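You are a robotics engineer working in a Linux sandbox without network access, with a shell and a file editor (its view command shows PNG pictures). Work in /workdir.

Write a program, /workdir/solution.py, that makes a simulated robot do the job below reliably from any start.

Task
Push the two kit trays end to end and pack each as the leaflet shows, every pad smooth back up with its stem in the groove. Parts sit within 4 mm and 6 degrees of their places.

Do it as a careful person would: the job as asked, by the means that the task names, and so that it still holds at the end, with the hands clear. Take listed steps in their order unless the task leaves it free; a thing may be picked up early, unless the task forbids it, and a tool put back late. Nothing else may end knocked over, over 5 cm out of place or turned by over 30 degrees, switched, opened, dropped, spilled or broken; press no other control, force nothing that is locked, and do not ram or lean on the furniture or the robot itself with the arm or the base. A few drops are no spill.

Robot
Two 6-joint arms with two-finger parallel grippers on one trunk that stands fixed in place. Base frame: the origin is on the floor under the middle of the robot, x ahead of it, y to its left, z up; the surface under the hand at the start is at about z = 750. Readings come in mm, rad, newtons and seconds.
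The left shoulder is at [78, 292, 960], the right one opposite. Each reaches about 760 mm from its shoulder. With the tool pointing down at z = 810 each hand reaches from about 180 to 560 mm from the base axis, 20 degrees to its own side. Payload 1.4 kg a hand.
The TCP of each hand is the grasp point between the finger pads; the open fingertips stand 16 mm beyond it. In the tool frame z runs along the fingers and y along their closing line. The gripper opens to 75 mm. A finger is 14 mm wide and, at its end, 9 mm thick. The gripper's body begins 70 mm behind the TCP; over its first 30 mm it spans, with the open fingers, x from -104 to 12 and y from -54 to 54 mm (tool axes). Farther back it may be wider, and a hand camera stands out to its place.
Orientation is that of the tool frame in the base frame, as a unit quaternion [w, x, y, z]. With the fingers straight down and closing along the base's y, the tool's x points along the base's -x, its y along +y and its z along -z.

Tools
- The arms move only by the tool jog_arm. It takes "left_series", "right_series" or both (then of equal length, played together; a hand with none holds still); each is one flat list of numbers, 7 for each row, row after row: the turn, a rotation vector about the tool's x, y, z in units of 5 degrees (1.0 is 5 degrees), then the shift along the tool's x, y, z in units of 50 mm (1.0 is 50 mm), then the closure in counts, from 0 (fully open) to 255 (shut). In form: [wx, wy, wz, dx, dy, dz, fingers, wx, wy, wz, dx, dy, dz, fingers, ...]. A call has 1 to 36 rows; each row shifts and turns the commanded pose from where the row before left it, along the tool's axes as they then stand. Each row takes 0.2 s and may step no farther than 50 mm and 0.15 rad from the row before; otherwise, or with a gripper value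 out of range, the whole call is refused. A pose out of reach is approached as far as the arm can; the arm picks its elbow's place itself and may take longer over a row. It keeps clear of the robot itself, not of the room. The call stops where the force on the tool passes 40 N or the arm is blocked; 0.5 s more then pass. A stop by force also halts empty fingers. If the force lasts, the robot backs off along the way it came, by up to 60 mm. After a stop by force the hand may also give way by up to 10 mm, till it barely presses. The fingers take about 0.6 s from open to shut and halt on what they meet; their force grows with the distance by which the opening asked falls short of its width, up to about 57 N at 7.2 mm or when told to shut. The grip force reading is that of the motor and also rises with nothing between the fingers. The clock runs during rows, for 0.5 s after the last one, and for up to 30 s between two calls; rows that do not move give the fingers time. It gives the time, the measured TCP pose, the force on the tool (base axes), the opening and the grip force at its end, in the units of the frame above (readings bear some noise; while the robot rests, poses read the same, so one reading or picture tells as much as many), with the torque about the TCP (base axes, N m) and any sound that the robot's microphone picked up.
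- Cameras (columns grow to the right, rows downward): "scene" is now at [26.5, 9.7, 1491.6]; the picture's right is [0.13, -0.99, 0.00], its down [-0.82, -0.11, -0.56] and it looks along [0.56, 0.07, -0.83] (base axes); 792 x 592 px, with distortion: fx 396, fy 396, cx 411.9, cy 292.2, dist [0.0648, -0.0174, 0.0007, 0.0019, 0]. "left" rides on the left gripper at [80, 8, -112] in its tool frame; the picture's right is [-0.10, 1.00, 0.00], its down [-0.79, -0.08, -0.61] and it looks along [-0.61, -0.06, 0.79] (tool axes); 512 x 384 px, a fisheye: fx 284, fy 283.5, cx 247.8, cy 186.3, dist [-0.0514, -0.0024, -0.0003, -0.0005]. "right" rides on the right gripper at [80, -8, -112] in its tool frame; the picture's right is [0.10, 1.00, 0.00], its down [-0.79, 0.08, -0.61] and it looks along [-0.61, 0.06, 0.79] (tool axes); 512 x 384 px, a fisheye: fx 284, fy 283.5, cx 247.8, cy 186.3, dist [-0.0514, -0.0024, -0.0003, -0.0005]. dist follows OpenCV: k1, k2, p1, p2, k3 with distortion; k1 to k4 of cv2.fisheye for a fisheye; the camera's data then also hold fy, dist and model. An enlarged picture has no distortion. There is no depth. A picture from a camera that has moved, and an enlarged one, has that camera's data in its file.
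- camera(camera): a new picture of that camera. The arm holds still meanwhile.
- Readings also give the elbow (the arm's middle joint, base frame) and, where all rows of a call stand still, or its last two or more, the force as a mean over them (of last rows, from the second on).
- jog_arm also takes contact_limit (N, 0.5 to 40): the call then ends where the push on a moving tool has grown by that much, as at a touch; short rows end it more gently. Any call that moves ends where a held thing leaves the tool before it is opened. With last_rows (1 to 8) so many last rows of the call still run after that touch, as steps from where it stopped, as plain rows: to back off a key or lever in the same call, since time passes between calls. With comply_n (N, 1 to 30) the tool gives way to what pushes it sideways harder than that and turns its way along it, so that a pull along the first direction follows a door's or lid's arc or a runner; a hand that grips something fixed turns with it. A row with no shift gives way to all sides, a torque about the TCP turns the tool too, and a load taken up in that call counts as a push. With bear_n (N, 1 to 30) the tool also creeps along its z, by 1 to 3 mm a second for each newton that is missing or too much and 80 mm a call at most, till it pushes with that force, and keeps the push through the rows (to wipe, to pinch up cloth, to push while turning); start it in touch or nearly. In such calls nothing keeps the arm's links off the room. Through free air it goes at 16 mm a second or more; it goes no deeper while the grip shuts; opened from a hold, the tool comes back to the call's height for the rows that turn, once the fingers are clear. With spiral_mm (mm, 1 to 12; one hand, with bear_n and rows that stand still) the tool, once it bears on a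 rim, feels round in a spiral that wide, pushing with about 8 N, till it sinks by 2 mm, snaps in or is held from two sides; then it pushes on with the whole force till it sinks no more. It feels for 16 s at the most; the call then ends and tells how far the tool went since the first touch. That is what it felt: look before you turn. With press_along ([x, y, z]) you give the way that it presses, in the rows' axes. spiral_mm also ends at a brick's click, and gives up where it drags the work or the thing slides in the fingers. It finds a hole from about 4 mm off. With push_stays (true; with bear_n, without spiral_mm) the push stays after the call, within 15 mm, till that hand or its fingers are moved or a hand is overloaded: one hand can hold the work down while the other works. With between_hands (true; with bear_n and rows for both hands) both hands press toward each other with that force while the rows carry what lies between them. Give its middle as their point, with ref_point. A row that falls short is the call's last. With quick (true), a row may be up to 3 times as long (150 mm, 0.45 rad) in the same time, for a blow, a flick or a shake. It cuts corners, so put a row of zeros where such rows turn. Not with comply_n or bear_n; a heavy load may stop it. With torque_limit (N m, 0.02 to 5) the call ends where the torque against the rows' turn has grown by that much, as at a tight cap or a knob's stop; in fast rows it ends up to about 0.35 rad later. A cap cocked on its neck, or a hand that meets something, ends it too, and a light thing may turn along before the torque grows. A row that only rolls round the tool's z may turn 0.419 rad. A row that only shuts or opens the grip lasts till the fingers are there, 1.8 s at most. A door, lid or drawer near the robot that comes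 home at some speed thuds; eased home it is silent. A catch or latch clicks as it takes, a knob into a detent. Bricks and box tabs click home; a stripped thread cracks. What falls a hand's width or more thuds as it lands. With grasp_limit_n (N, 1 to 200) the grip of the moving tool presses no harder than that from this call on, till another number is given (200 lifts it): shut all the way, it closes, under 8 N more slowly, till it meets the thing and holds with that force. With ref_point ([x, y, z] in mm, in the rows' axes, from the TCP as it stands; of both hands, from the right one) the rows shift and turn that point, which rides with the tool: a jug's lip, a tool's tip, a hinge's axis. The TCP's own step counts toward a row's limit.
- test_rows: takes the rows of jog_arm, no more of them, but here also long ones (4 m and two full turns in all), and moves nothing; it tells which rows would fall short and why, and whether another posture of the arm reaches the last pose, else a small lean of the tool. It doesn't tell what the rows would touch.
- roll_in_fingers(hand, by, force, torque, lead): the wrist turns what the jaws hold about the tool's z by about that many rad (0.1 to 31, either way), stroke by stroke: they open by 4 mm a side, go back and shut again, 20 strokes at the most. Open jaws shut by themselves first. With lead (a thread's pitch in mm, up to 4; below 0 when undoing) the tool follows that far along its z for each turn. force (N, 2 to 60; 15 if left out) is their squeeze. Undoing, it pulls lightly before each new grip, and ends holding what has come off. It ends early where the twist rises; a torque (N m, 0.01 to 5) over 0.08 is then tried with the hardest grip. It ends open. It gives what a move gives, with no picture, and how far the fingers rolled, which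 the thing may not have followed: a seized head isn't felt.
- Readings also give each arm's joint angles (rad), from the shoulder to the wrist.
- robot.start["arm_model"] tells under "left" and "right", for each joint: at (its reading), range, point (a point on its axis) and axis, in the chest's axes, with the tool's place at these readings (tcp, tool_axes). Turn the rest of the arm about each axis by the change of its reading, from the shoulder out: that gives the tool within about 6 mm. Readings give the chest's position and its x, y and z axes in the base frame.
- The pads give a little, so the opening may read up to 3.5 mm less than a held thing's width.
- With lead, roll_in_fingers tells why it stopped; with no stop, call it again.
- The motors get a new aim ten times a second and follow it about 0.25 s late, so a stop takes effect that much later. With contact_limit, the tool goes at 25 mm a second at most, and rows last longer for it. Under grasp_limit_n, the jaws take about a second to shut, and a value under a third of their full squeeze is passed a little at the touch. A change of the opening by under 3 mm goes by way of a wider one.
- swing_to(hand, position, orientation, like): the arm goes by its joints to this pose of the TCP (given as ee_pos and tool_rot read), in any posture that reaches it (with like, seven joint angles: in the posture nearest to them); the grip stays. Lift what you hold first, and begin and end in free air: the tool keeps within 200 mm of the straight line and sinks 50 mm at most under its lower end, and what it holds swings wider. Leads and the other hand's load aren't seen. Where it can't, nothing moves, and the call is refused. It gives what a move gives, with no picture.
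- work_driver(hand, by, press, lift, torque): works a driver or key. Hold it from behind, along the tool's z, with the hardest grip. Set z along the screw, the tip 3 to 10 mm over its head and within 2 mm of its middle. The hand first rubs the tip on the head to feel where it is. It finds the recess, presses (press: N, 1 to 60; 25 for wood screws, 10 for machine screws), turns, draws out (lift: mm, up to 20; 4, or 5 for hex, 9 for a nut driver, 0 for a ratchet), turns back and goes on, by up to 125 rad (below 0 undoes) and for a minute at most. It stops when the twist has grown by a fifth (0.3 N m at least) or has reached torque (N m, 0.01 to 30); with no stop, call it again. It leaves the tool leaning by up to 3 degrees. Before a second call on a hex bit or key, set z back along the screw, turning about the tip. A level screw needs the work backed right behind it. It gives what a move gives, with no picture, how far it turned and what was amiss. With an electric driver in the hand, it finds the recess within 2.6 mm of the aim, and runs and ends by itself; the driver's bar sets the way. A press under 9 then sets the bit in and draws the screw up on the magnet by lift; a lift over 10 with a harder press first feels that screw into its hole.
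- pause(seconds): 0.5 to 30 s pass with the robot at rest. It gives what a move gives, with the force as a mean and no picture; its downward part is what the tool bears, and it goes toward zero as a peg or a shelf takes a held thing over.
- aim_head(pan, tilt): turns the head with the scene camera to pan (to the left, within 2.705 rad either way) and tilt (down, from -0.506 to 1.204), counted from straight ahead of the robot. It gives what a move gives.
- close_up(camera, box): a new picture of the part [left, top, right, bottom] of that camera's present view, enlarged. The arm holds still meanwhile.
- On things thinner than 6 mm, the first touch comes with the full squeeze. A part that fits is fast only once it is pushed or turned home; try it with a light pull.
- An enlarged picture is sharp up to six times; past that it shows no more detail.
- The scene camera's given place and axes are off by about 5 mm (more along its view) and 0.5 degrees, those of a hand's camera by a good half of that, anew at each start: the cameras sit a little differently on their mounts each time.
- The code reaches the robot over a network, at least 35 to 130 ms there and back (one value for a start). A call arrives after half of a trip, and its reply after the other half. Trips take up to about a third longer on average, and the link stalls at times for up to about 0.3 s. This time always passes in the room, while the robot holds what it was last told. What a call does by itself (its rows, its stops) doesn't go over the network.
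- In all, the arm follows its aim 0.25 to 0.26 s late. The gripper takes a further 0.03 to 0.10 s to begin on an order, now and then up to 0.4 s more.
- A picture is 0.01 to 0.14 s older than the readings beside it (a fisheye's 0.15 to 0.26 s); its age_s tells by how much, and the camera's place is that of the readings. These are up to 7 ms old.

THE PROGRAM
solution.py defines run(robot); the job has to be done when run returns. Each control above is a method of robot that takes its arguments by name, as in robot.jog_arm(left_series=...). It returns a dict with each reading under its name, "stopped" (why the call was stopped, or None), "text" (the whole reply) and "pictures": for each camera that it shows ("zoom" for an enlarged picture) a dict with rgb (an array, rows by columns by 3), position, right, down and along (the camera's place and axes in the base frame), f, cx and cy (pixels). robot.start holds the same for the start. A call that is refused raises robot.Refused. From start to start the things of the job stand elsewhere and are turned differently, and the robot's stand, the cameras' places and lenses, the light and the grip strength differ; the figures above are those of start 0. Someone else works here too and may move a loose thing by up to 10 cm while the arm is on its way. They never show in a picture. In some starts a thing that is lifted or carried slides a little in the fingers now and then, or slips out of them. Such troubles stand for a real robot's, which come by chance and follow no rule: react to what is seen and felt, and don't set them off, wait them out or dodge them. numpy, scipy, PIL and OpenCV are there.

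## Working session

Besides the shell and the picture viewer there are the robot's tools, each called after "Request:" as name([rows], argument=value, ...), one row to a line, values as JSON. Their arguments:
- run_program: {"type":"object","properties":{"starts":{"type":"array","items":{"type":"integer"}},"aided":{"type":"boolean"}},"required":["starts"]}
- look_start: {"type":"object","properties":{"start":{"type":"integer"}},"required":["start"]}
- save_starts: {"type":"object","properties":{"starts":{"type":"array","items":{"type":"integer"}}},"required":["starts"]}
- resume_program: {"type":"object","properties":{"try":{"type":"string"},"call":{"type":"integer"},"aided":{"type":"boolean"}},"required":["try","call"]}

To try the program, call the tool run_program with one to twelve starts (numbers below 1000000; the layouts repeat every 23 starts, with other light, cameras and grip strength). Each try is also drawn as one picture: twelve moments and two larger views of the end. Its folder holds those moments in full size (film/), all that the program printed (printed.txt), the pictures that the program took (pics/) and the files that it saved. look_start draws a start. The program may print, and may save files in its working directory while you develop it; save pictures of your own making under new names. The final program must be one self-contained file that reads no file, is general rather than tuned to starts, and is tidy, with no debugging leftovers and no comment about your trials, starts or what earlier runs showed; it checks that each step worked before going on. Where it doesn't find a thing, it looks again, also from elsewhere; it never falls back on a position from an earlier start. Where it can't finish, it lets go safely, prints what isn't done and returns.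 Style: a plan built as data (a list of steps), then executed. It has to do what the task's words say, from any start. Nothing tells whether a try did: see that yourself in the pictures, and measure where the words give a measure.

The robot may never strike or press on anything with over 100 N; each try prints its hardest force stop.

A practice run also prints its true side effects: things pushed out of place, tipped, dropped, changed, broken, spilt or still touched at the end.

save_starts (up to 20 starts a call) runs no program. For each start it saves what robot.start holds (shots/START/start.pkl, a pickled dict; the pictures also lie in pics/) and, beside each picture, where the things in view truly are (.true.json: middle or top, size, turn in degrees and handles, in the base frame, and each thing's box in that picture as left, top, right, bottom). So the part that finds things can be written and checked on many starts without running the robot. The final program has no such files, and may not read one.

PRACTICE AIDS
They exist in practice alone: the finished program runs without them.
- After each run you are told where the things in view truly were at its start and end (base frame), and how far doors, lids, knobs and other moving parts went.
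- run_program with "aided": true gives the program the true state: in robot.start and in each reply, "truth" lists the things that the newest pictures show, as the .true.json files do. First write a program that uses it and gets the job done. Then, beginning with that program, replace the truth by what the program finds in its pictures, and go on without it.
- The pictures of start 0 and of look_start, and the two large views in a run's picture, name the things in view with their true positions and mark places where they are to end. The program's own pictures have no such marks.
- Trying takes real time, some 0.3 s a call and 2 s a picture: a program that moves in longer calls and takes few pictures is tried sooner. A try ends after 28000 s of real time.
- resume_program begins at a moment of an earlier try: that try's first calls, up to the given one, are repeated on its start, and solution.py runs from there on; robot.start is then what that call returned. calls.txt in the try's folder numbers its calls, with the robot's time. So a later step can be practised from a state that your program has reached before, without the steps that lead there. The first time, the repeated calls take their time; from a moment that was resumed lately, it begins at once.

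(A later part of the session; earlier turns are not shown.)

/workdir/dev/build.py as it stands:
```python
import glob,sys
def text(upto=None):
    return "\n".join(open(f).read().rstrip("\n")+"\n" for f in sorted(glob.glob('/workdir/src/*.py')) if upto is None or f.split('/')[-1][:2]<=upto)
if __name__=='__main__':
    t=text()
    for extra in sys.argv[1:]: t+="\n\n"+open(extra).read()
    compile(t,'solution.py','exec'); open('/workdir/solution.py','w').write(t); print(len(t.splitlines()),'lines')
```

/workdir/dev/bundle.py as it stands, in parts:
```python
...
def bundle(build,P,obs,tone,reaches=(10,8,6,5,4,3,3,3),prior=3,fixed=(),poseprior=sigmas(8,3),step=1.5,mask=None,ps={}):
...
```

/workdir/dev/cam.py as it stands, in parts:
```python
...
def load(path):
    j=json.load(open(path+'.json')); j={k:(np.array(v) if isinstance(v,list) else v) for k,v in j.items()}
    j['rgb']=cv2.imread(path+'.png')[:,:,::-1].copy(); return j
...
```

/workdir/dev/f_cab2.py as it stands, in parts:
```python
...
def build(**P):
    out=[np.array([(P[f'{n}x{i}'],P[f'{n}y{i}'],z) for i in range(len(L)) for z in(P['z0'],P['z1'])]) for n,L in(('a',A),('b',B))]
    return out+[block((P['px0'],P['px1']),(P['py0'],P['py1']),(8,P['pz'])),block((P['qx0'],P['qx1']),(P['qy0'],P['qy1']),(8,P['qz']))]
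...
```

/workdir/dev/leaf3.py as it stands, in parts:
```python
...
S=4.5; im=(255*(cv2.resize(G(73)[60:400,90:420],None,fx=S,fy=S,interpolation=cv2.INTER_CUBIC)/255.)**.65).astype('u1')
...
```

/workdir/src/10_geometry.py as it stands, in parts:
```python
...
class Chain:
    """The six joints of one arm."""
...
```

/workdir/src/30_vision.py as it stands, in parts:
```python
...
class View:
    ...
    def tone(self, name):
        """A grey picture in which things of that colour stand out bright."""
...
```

View /workdir/v/b.png

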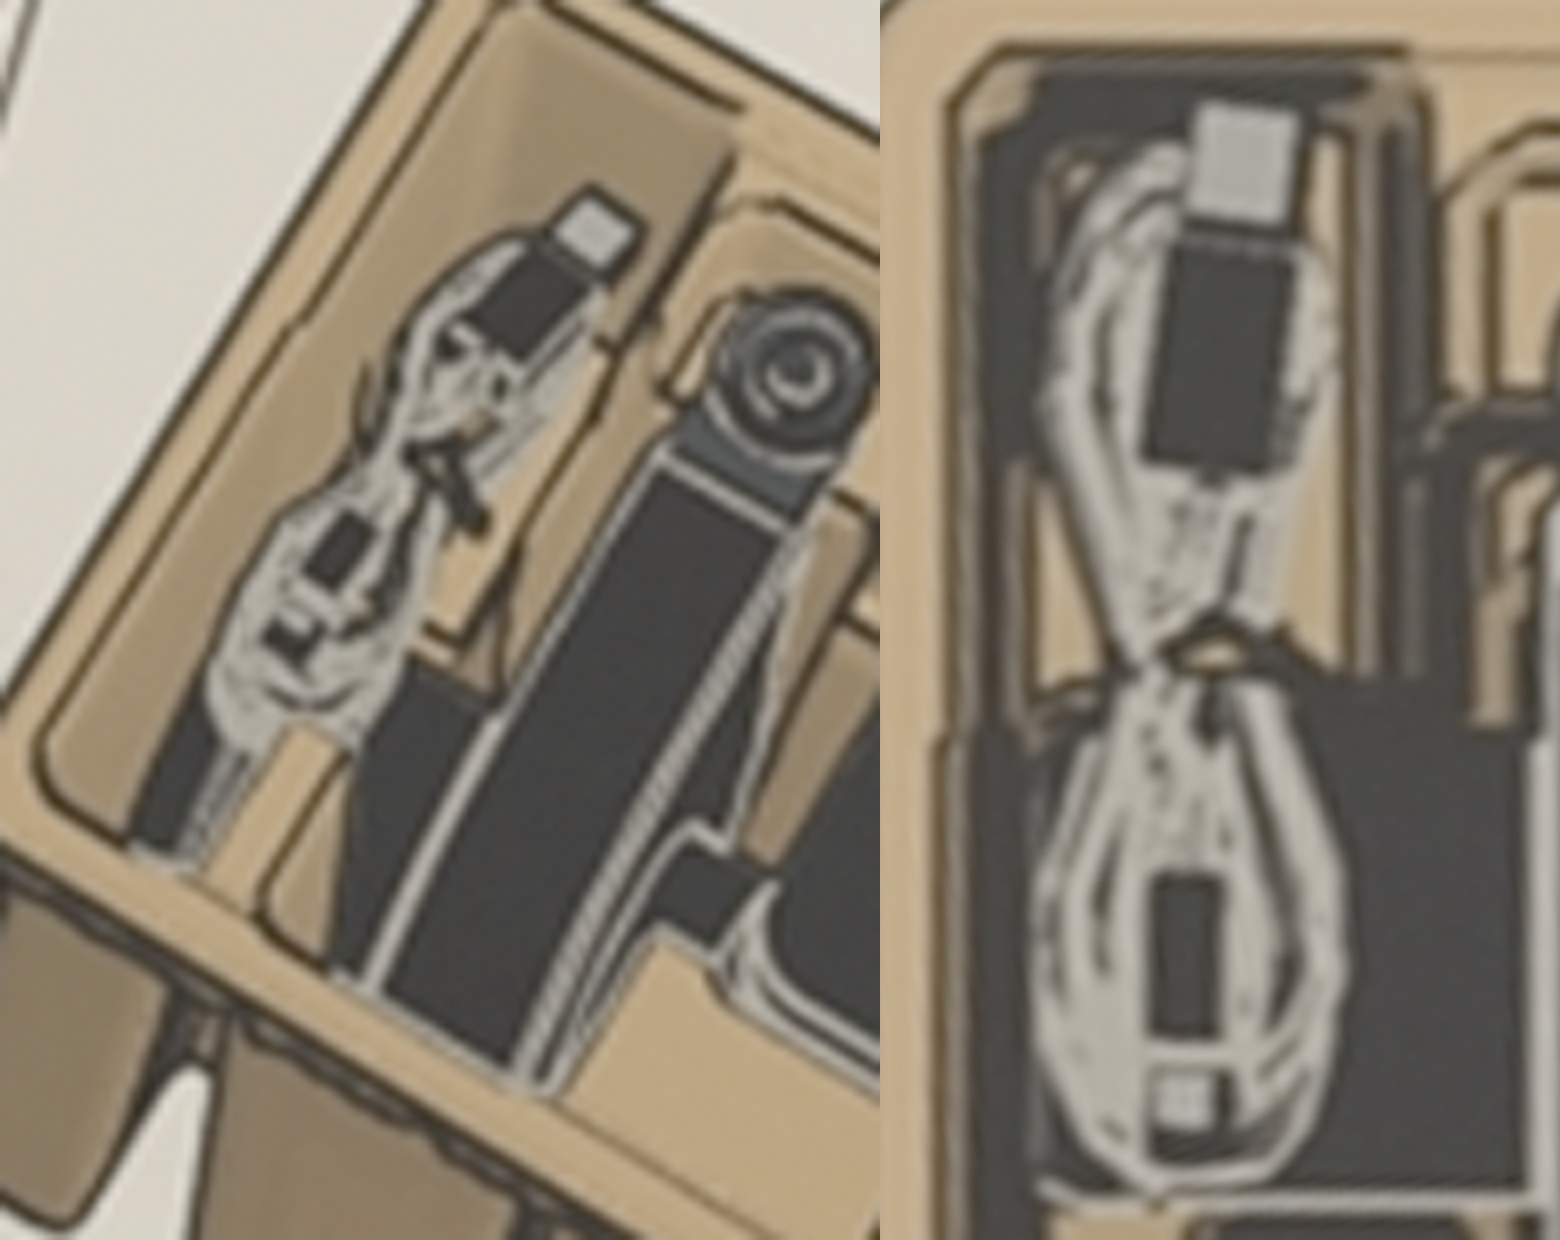

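```bash
cd /workdir
cd dev && cat > lay.py <<'E'
from S import *
def layout(n):
    d={}
    st=pickle.load(open(f'/workdir/shots/{n}/start.pkl','rb'))
    for c in('scene','left','right'):
        f=f'/workdir/shots/{n}/pics/000_{c}.true.json'
        if os.path.exists(f):
            for t in json.load(open(f))['things']:
                l=d.setdefault(t['name'],[])
                if not any(o['centre']==t['centre'] for o in l): l.append(t)
    for l in d.values(): l.sort(key=lambda t:(t['centre'][1] if t['name'] in('kit tray','kit post') else t['centre'][0]))
    return st,d
if __name__=='__main__':
    for n in range(23):
        st,d=layout(n); f=lambda k:' '.join(f"({t['centre'][0]:.0f},{t['centre'][1]:.0f},{(t['yaw']+90+180)%360-180:.0f})" for t in d.get(k,[]))
        print(n,'post',[t['centre'][:2] for t in d['kit post']],'tray',f('kit tray'),'board',f('small parts board'),'rest',f('pad rest'),'leaf',d['leaflet'][0]['centre'] if 'leaflet' in d else '',st['chest position'])
    c=Chain(st,'right'); print(c.points,c.axes,c.range,c.rest,c.tool)
E
python lay.py
```

```text
0 post [[618.0, -45.0], [618.0, 200.0]] tray (437,-79,8) (408,230,-4) board (491,-341,5) rest (479,472,-3) leaf  [0.0, -0.1, 960.1]
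1 post [[568.0, -145.0], [568.0, 100.0]] tray (401,-200,10) (388,130,0) board (441,-422,-2) rest (475,346,-2) leaf  [0.1, 0.0, 960.0]
2 post [[568.0, -246.0], [568.0, -1.0]] tray (385,-310,11) (387,4,4) board (439,-544,1) rest (442,295,22) leaf  [-0.1, -0.2, 960.0]
3 post [[618.0, -196.0], [618.0, 49.0]] tray (462,-165,4) (423,99,178) board (507,-430,9) rest (505,317,4) leaf  [-0.0, -0.0, 959.9]
4 post [[618.0, -96.0], [618.0, 149.0]] tray (433,-137,13) (449,147,173) board (491,-385,-1) rest (491,363,8) leaf  [-0.0, -0.1, 960.1]
5 post [[518.0, -196.0], [518.0, 49.0]] tray (324,-230,8) (338,80,0) board (406,-473,-5) rest (406,318,-10) leaf [669.0, -59.0, 1017.0] [0.0, 0.0, 960.2]
6 post [[568.0, -195.0], [568.0, 50.0]] tray (393,-209,9) (385,94,-12) board (440,-444,2) rest (465,325,1) leaf  [-0.1, 0.1, 959.9]
7 post [[518.0, -196.0], [518.0, 49.0]] tray (360,-229,-1) (338,80,0) board (392,-489,-4) rest (418,322,-14) leaf [662.0, -77.0, 1017.0] [0.1, 0.1, 960.0]
8 post [[568.0, -196.0], [568.0, 49.0]] tray (416,-172,-3) (350,106,-179) board (445,-478,-10) rest (474,314,3) leaf  [0.2, 0.0, 960.1]
9 post [[568.0, -46.0], [568.0, 199.0]] tray (371,-44,-15) (388,230,0) board (439,-344,4) rest (452,483,5) leaf [715.0, 80.0, 1017.0] [-0.1, 0.0, 959.8]
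10 post [[618.0, -96.0], [618.0, 149.0]] tray (444,-115,5) (438,180,0) board (484,-345,2) rest (511,433,-24) leaf  [-0.1, -0.1, 960.0]
11 post [[568.0, -246.0], [568.0, -1.0]] tray (393,-259,-1) (388,30,0) board (447,-518,-9) rest (436,253,-1) leaf  [0.1, 0.1, 960.0]
12 post [[518.0, -146.0], [518.0, 99.0]] tray (344,-180,6) (338,130,0) board (392,-442,4) rest (413,372,-3) leaf [662.0, -17.0, 1017.0] [-0.1, 0.0, 960.2]
13 post [[618.0, -196.0], [618.0, 49.0]] tray (450,-257,-2) (438,80,0) board (489,-484,5) rest (520,316,-6) leaf  [-0.0, 0.0, 960.0]
14 post [[568.0, -146.0], [568.0, 99.0]] tray (397,-136,10) (401,154,-180) board (461,-396,-2) rest (439,392,8) leaf [718.0, -10.0, 1017.0] [0.0, -0.1, 960.0]
15 post [[518.0, -96.0], [518.0, 149.0]] tray (360,-159,4) (338,180,0) board (400,-402,7) rest (402,430,4) leaf [666.0, 44.0, 1017.0] [0.1, 0.1, 959.9]
16 post [[618.0, -96.0], [618.0, 149.0]] tray (446,-120,8) (438,180,0) board (508,-355,0) rest (498,416,16) leaf  [0.0, -0.3, 959.9]
17 post [[618.0, -96.0], [618.0, 149.0]] tray (426,-117,5) (438,180,0) board (508,-355,0) rest (509,407,-9) leaf  [0.0, 0.1, 959.9]
18 post [[618.0, -46.0], [618.0, 199.0]] tray (438,-61,163) (438,230,0) board (496,-306,-3) rest (491,419,0) leaf  [-0.1, -0.0, 959.9]
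19 post [[618.0, -96.0], [618.0, 149.0]] tray (465,-85,3) (438,180,0) board (499,-384,-1) rest (494,426,9) leaf  [-0.1, -0.0, 959.9]
20 post [[568.0, -146.0], [568.0, 99.0]] tray (404,-149,-9) (388,130,0) board (446,-428,-3) rest (467,344,3) leaf [721.0, -17.0, 1017.0] [-0.1, -0.0, 959.8]
21 post [[618.0, -96.0], [618.0, 149.0]] tray (464,-89,4) (413,194,171) board (498,-365,-10) rest (501,435,13) leaf  [-0.1, -0.1, 959.9]
22 post [[618.0, -196.0], [618.0, 49.0]] tray (453,-230,10) (438,80,0) board (489,-470,1) rest (501,298,-3) leaf  [0.0, -0.0, 960.1]
[[  59.94 -300.01  919.2 ]
 [  75.44 -312.72  960.1 ]
 [  91.33 -325.72 1223.3 ]
 [ 284.8  -484.26 1255.8 ]
 [ 315.7  -509.56 1182.1 ]
 [ 285.1  -485.06 1146.5 ]] [[ 0.    0.    1.  ]
 [ 0.63  0.77  0.  ]
 [ 0.63  0.77  0.  ]
 [ 0.63  0.77  0.  ]
 [-0.77  0.63 -0.01]
 [-0.   -0.01 -1.  ]] [[-2.58  3.02]
 [-1.54  2.06]
 [ 0.03  3.05]
 [-1.54  1.54]
 [ 0.03  3.11]
 [-2.06  2.06]] [-0.69  0.08  1.6   1.45  1.58 -0.68] [[  -1.      0.     -0.    240.8 ]
 [   0.      1.     -0.01 -486.65]
 [   0.     -0.01   -1.   1015.6 ]
 [   0.      0.      0.      1.  ]]
```

```bash
cd /workdir && ls -la . src dev runs | head -100 && wc -l src/*.py dev/*.py
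```

```text
.:
total 48
drwxr-xr-x  9 agent agent 4096 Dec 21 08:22 .
drwxr-xr-x 22 root  root  4096 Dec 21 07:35 ..
drwxr-xr-x  2 agent agent 4096 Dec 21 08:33 dev
drwxr-xr-x  2 agent agent 4096 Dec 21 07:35 pics
drwxr-xr-x 10 agent agent 4096 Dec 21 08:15 runs
drwxr-xr-x 27 agent agent 4096 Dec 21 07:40 shots
-rw-r--r--  1 agent agent 5879 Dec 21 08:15 solution.py
drwxr-xr-x  2 agent agent 4096 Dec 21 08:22 src
drwxr-xr-x  3 agent agent 4096 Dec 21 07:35 start0
drwxr-xr-x  2 agent agent 4096 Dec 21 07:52 v

dev:
total 76064
drwxr-xr-x 2 agent agent     4096 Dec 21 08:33 .
drwxr-xr-x 9 agent agent     4096 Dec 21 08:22 ..
-rw-r--r-- 1 agent agent     1783 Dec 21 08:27 S.py
-rw-r--r-- 1 agent agent      874 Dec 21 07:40 base.py
-rw-r--r-- 1 agent agent      399 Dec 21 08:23 build.py
-rw-r--r-- 1 agent agent     3702 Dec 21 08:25 bundle.py
-rw-r--r-- 1 agent agent     2996 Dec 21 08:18 cal8.pkl
-rw-r--r-- 1 agent agent     2250 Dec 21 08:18 cal8.py
-rw-r--r-- 1 agent agent     1865 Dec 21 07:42 cam.py
-rw-r--r-- 1 agent agent 18941780 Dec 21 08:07 cloud.npy
-rw-r--r-- 1 agent agent     2066 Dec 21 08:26 eyes.pkl
-rw-r--r-- 1 agent agent     2552 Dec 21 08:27 eyes2.pkl
-rw-r--r-- 1 agent agent     1562 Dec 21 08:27 f_cab.py
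-rw-r--r-- 1 agent agent     1829 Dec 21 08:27 f_cab2.py
-rw-r--r-- 1 agent agent     1562 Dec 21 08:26 f_link.py
-rw-r--r-- 1 agent agent     1928 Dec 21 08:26 f_link2.py
-rw-r--r-- 1 agent agent     1354 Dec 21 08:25 f_post.py
-rw-r--r-- 1 agent agent     4234 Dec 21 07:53 fit0.py
-rw-r--r-- 1 agent agent      921 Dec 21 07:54 fit1.py
-rw-r--r-- 1 agent agent      673 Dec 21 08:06 fuse.py
-rw-r--r-- 1 agent agent     2083 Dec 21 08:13 kerr.py
-rw-r--r-- 1 agent agent     1451 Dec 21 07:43 kin.py
-rw-r--r-- 1 agent agent     1019 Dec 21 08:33 lay.py
-rw-r--r-- 1 agent agent     1645 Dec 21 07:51 leaf.py
-rw-r--r-- 1 agent agent     2036 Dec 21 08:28 leaf2.py
-rw-r--r-- 1 agent agent     3408 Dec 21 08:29 leaf3.py
-rw-r--r-- 1 agent agent      881 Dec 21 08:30 leaf4.py
-rw-r--r-- 1 agent agent     1847 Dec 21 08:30 leaf5.py
-rw-r--r-- 1 agent agent     4799 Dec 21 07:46 lib0.py
-rw-r--r-- 1 agent agent 58733676 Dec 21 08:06 mvs.pkl
-rw-r--r-- 1 agent agent     1353 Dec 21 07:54 mvs.py
-rw-r--r-- 1 agent agent     1580 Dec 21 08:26 padrel.pkl
-rw-r--r-- 1 agent agent       92 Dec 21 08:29 places.py
-rw-r--r-- 1 agent agent     1718 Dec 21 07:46 planviews.py
-rw-r--r-- 1 agent agent     2324 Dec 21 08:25 post.pkl
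-rw-r--r-- 1 agent agent      977 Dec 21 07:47 pv2.py
-rw-r--r-- 1 agent agent     2245 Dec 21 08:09 pv3.py
-rw-r--r-- 1 agent agent     2995 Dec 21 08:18 shp.py
-rw-r--r-- 1 agent agent     1248 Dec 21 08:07 slices.py
-rw-r--r-- 1 agent agent    12076 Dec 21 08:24 t1.pkl
-rw-r--r-- 1 agent agent     2794 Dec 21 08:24 t1.py
-rw-r--r-- 1 agent agent      282 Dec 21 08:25 t2.py
-rw-r--r-- 1 agent agent     1145 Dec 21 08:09 tours.txt
-rw-r--r-- 1 agent agent     1134 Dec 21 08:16 trk.py
-rw-r--r-- 1 agent agent     3070 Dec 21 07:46 v15.pkl
-rw-r--r-- 1 agent agent     6548 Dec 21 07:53 views0.pkl
-rw-r--r-- 1 agent agent     6120 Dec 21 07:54 views1.pkl

runs:
total 40
drwxr-xr-x 10 agent agent 4096 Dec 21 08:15 .
drwxr-xr-x  9 agent agent 4096 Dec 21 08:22 ..
drwxr-xr-x  3 agent agent 4096 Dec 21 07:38 002_start1
drwxr-xr-x  4 agent agent 4096 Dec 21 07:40 004_start0
drwxr-xr-x  4 agent agent 4096 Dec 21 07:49 005_start14
drwxr-xr-x  4 agent agent 4096 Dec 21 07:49 005_start15
drwxr-xr-x  4 agent agent 4096 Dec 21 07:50 006_start15
drwxr-xr-x  4 agent agent 4096 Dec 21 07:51 007_start15
drwxr-xr-x  4 agent agent 4096 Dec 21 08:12 008_start15
drwxr-xr-x  4 agent agent 4096 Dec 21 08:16 009_start15

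src:
total 40
drwxr-xr-x 2 agent agent  4096 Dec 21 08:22 .
drwxr-xr-x 9 agent agent  4096 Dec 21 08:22 ..
-rw-r--r-- 1 agent agent  6075 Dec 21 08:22 10_geometry.py
-rw-r--r-- 1 agent agent  4983 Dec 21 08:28 20_shapes.py
-rw-r--r-- 1 agent agent 15959 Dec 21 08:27 30_vision.py
  164 src/10_geometry.py
   86 src/20_shapes.py
  315 src/30_vision.py
   28 dev/S.py
   18 dev/base.py
    7 dev/build.py
   50 dev/bundle.py
   24 dev/cal8.py
   34 dev/cam.py
   25 dev/f_cab.py
   26 dev/f_cab2.py
   22 dev/f_link.py
   29 dev/f_link2.py
   18 dev/f_post.py
   66 dev/fit0.py
   21 dev/fit1.py
   12 dev/fuse.py
   29 dev/kerr.py
   27 dev/kin.py
   17 dev/lay.py
   24 dev/leaf.py
   30 dev/leaf2.py
   48 dev/leaf3.py
   11 dev/leaf4.py
   20 dev/leaf5.py
   83 dev/lib0.py
   20 dev/mvs.py
    2 dev/places.py
   29 dev/planviews.py
   21 dev/pv2.py
   38 dev/pv3.py
   44 dev/shp.py
   16 dev/slices.py
   50 dev/t1.py
    7 dev/t2.py
   17 dev/trk.py
 1478 total
```

```bash
cd /workdir && cat src/10_geometry.py src/20_shapes.py
```

```text
import math

import cv2
import numpy as np
from scipy.spatial import ConvexHull

DEG = math.pi / 180
TABLE = 750.0


# ---------------------------------------------------------------- poses

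def pose(shift=(0, 0, 0), turn=(0, 0, 0)):
    """A 4 x 4 pose from a shift (mm) and a rotation vector (rad)."""
    out = np.eye(4)
    out[:3, :3] = cv2.Rodrigues(np.array(turn, float))[0]
    out[:3, 3] = shift
    return out


def about(axis, degrees):
    return pose(turn=np.eye(3)["xyz".index(axis)] * degrees * DEG)


def inverse(frame):
    out = np.eye(4)
    out[:3, :3] = frame[:3, :3].T
    out[:3, 3] = -frame[:3, :3].T @ frame[:3, 3]
    return out


def from_six(six):
    return pose(six[:3], six[3:])


def to_six(frame):
    """The shift and the rotation vector of a pose."""
    turn = frame[:3, :3]
    sine = np.array([turn[2, 1] - turn[1, 2], turn[0, 2] - turn[2, 0], turn[1, 0] - turn[0, 1]]) / 2
    size, cosine = np.linalg.norm(sine), (np.trace(turn) - 1) / 2
    if size < 1e-4:
        return np.r_[frame[:3, 3], sine if cosine > 0 else cv2.Rodrigues(turn)[0].ravel()]
    return np.r_[frame[:3, 3], sine * math.atan2(size, cosine) / size]


def difference(goal, now):
    """The shift and the turn, in base axes, that lead from one pose to another."""
    return np.r_[goal[:3, 3] - now[:3, 3], to_six(goal @ inverse(now))[3:]]


def moved(frame, shift=(0, 0, 0), turn=(0, 0, 0)):
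    """A pose shifted along the base axes and turned about its own origin."""
    out = pose(turn=turn) @ frame
    out[:3, 3] = frame[:3, 3] + shift
    return out


def carry(frame, points):
    return np.asarray(points, float) @ frame[:3, :3].T + frame[:3, 3]


def flat(x, y, z, degrees):
    return pose((x, y, z), (0, 0, degrees * DEG))


def heading(frame):
    """Where a pose's x axis points, in degrees."""
    return math.degrees(math.atan2(frame[1, 0] - frame[0, 1], frame[0, 0] + frame[1, 1]))


def wrapped(degrees):
    return (degrees + 180) % 360 - 180


def frame_of(axes, position):
    """A pose from three measured axes (rows) and a position."""
    left, _, right = np.linalg.svd(np.array(axes, float).T)
    out = pose(position)
    out[:3, :3] = left @ right
    return out


def quaternion_pose(position, quaternion):
    w, vector = quaternion[0], np.array(quaternion[1:], float)
    size = np.linalg.norm(vector) + 1e-12
    return pose(position, vector / size * 2 * math.atan2(size, w))


def sigmas(shift, degrees):
    """Six standard deviations from shifts in mm and turns in degrees."""
    return np.r_[np.broadcast_to(shift, 3), np.broadcast_to(degrees, 3) * DEG]


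# ---------------------------------------------------------------- kinematics

class Chain:
    """The six joints of one arm."""

    JOINTS = [0, 1, 3, 4, 5, 6]

    def __init__(self, start, side):
        model = start["arm_model"][side]
        chest = frame_of(start["chest axes"], start["chest position"])
        self.rest = np.array(model["at"])[self.JOINTS]
        self.range = np.array(model["range"])[self.JOINTS]
        self.points = carry(chest, np.array(model["point"])[self.JOINTS])
        self.axes = np.array(model["axis"])[self.JOINTS] @ chest[:3, :3].T
        self.axes /= np.linalg.norm(self.axes, axis=1, keepdims=True)
        self.tool = chest @ frame_of(model["tool_axes"], model["tcp"])

    def links(self, angles):
        """The tool's pose, and a point on and the direction of each joint's axis."""
        frame, points, axes = np.eye(4), [], []
        for point, axis, angle in zip(self.points, self.axes, angles - self.rest):
            points.append(frame[:3, :3] @ point + frame[:3, 3])
            axes.append(frame[:3, :3] @ axis)
            step = pose(turn=axis * angle)
            step[:3, 3] = point - step[:3, :3] @ point
            frame = frame @ step
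        return frame @ self.tool, np.array(points), np.array(axes)

    def forward(self, angles):
        return self.links(angles)[0]

    def jacobian(self, angles):
        tool, points, axes = self.links(angles)
        return tool, np.vstack([np.cross(axes, tool[:3, 3] - points).T, axes.T])

    def weight(self, angles, load):
        """The rough torque of gravity (N m) on each joint, with a load in kg."""
        tool, points, axes = self.links(angles)
        masses = [(0.9, (points[1] + points[2]) / 2, 2), (0.9, (points[2] + points[3]) / 2, 3),
                  (0.4, points[3], 3), (0.4, points[4], 4),
                  (0.9, carry(tool, (-35, 0, -100)), 6), (load, tool[:3, 3], 6)]
        torque = np.zeros(6)
        for mass, centre, joints in masses:
            lever = centre - points[:joints]
            torque[:joints] += mass * 9.81e-3 * (lever[:, 0] * axes[:joints, 1] - lever[:, 1] * axes[:joints, 0])
        return torque

    def solve(self, goal, seed=None, margin=0.0):
        """Joint angles for a pose, and by how much (mm) they miss it."""
        low, high = self.range[:, 0] + margin, self.range[:, 1] - margin
        low[2] = max(low[2], 0.32 + margin)
        angles = np.clip(self.guess(goal) if seed is None else seed, low, high)
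        scale = np.array([1, 1, 1, 200, 200, 200])
        for _ in range(40):
            tool, jacobian = self.jacobian(angles)
            error, jacobian = difference(goal, tool) * scale, jacobian * scale[:, None]
            step = np.linalg.solve(jacobian.T @ jacobian + 5 * np.eye(6), jacobian.T @ error)
            before = angles
            angles = np.clip(angles + step * min(1, 0.5 / (np.abs(step).max() + 1e-9)), low, high)
            if np.abs(angles - before).max() < 5e-5:
                break
        return angles, float(np.linalg.norm(error))

    def guess(self, goal):
        """Angles with the elbow up that come near a pose."""
        wrist = carry(goal, (-44, 0, -166)) - self.points[0]
        angles = np.array([math.atan2(wrist[1], wrist[0]) * self.axes[0, 2], 0.5, 1.5, 1.0, math.pi / 2, 0.0])
        tool, _, axes = self.links(angles)
        angles[5] = math.radians(heading(inverse(tool) @ goal)) * np.sign(axes[5] @ tool[:3, 2])
        return angles


# ---------------------------------------------------------------- shapes
# Each shape is a set of convex solids. A tray's frame lies under its middle, x away from the
# groove's side and y towards the cable's end; a part's axes are those of its tray when packed.

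def block(xs, ys, zs):
    return np.array([(x, y, z) for x in xs for y in ys for z in zs], float)


def slab(half_x, half_y, radius, levels, centre=(0, 0)):
    """An upright solid with rounded corners; levels are (height, inset) pairs."""
    angles = np.arange(32) * math.pi / 16 + math.pi / 32
    ring = np.c_[np.cos(angles), np.sin(angles)]
    core = np.sign(ring) * (half_x - radius, half_y - radius) + centre
    return np.vstack([np.c_[core + ring * (radius - inset), np.full(32, z)] for z, inset in levels])


def peg(centre, radius, low, high):
    return slab(radius, radius, radius, [(low, 0), (high, 0)], centre)


def axle(levels):
    """A round solid along y; levels are (y, radius) pairs."""
    angles = np.arange(48) * math.pi / 24
    return np.vstack([np.c_[r * np.cos(angles), np.full(48, y), r * np.sin(angles)] for y, r in levels])


def prism(profile, ys):
    return np.array([(x, y, z) for x, z in profile for y in ys], float)


def sheet(plan, zs):
    return np.array([(x, y, z) for x, y in plan for z in zs], float)


def planes_of(solid):
    return np.unique(ConvexHull(solid).equations.round(3), axis=0)


class Shape:
    """tone: its colour; step: the spacing of outline points; rough: how far (mm) the real outline
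    strays; share and length: how much of the outline must be found; drawn: how many of the
    solids give an outline; walls: what hides other things, where not the solids themselves."""

    def __init__(self, solids, tone, step=2.0, rough=0.15, share=0.5, length=60, drawn=None, walls=None):
        self.solids, self.tone, self.step, self.rough = solids, tone, step, rough
        self.share, self.length, self.drawn = share, length, drawn
        self.planes = [planes_of(solid) for solid in solids]
        self.blockers = [planes_of(solid) for solid in walls] if walls else self.planes
        self.points = np.vstack(solids)
        self.middle = (self.points.min(0) + self.points.max(0)) / 2


TRAY = Shape(
    [slab(73.5, 117.5, 10.5, [(97, 0), (100, 0), (101.5, 0.4), (102.6, 1.5), (103, 3)])], "pulp",
    step=4.0, rough=0.25, length=160,
    walls=[block((-73, 73), (107, 117), (97, 103)), block((-73, 73), (-117, -106), (97, 103)),
           block((-73, -63), (-117, 117), (97, 103)), block((64, 73), (-117, 117), (97, 103)),
           block((-66, 66), (106, 109), (30, 100)), block((-66, 66), (-108, -105), (0, 100)),
           block((-66, -63), (-108, 108), (30, 100)), block((-66, -33), (-66, 28), (30, 100)),
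           block((-66, -33), (70, 85), (30, 100)), block((12, 34), (-4, 28), (30, 96)),
           block((12, 34), (-80, -44), (30, 96)), block((12, 66), (-80, 28), (30, 69)),
           block((34, 66), (17, 30), (30, 100)), block((57, 66), (-80, -14), (30, 94)),
           block((34, 66), (28, 71), (30, 87)), block((12, 66), (69, 107), (30, 60))])
BOARD = Shape([block((-150, 150), (-65, 65), (2, 6))], "grey", step=4.0, length=160)
POST = Shape([axle([(-99.5, 38.6), (-97.3, 43.8), (-94.5, 46), (-89, 43.8), (-86.9, 38.6)]),
              axle([(-90, 19.1), (97, 19.1), (99.5, 18)]),
              np.vstack([axle([(32.9, 40), (56.8, 40)]) + (-0.3, 0, 1.1), prism([(37, 43.1)], (32.9, 56.8))]),
              peg((54.1, 44.9), 10.9, 34.9, 42.9), block((33, 54.1), (34, 55.8), (34.9, 40.9))],
             "dark", step=3.0, rough=0.3)
LINK = Shape([block((-8.5, 8.5), (-37.5, 40), (0, 14.2)), peg((0, 44.3), 10.7, 0, 16), peg((0, -45.3), 9.3, 0, 14)],
             "steel")
PAD = Shape([slab(50.9, 43, 11.5, [(0, 1.7), (1.7, 0), (6.4, 0), (7.9, 1.5)]), block((-63, -49), (-4.2, 4.2), (1, 7.4))],
            "dark", step=3.0)
CABLE = Shape([sheet([(-42, -4), (-41, 4.8), (-36, 10.5), (-28, 13.3), (-21, 14.2), (2, 6.4), (2, -3), (-20.4, -9.9),
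                      (-29, -9.8), (-37.6, -7.6)], (1.5, 10)),
               sheet([(2, 6.4), (24.6, 13.5), (34.8, 11.7), (41.6, 8.7), (46, 3), (45, -3), (35.8, -8.6), (23.6, -9.2),
                      (2, -3)], (1.5, 10)),
               block((15, 36), (-7.6, 7.6), (8, 16)), block((-36, -19), (0, 7), (8, 14)),
               block((37, 49), (-7, 5), (9, 14.5)), block((-43, -36), (0, 7), (10, 13.5)),
               block((-4, 4), (-10, 7), (2, 15))], "dark", rough=0.4, drawn=4)
CREST = [(-27.5, 0.2, -0.8), (-22.3, 0.7, -2.2), (-18.8, 0, -3.5), (-14, 1.3, -1.7), (-8.6, 2, -1.2), (-4, 0.2, -3),
         (-2, 0.8, -2.6), (0.7, 0.6, -2.2), (4.5, 0.3, -3), (11, 1.7, -2.2), (16, 0.3, -3.2), (20.3, 1.8, -2.5),
         (24.8, 0.2, -2.8), (28.7, 0.8, 0)]
POUCH = Shape([sheet([(x - 0.7, y + 0.8) for x, *ys in pair for y in ys], (29, 29.2)) for pair in zip(CREST, CREST[1:])],
              "grey", step=1.0, rough=0.3, length=40, walls=[block((-33, 33), (-2.5, 2.5), (0, 29))])
```

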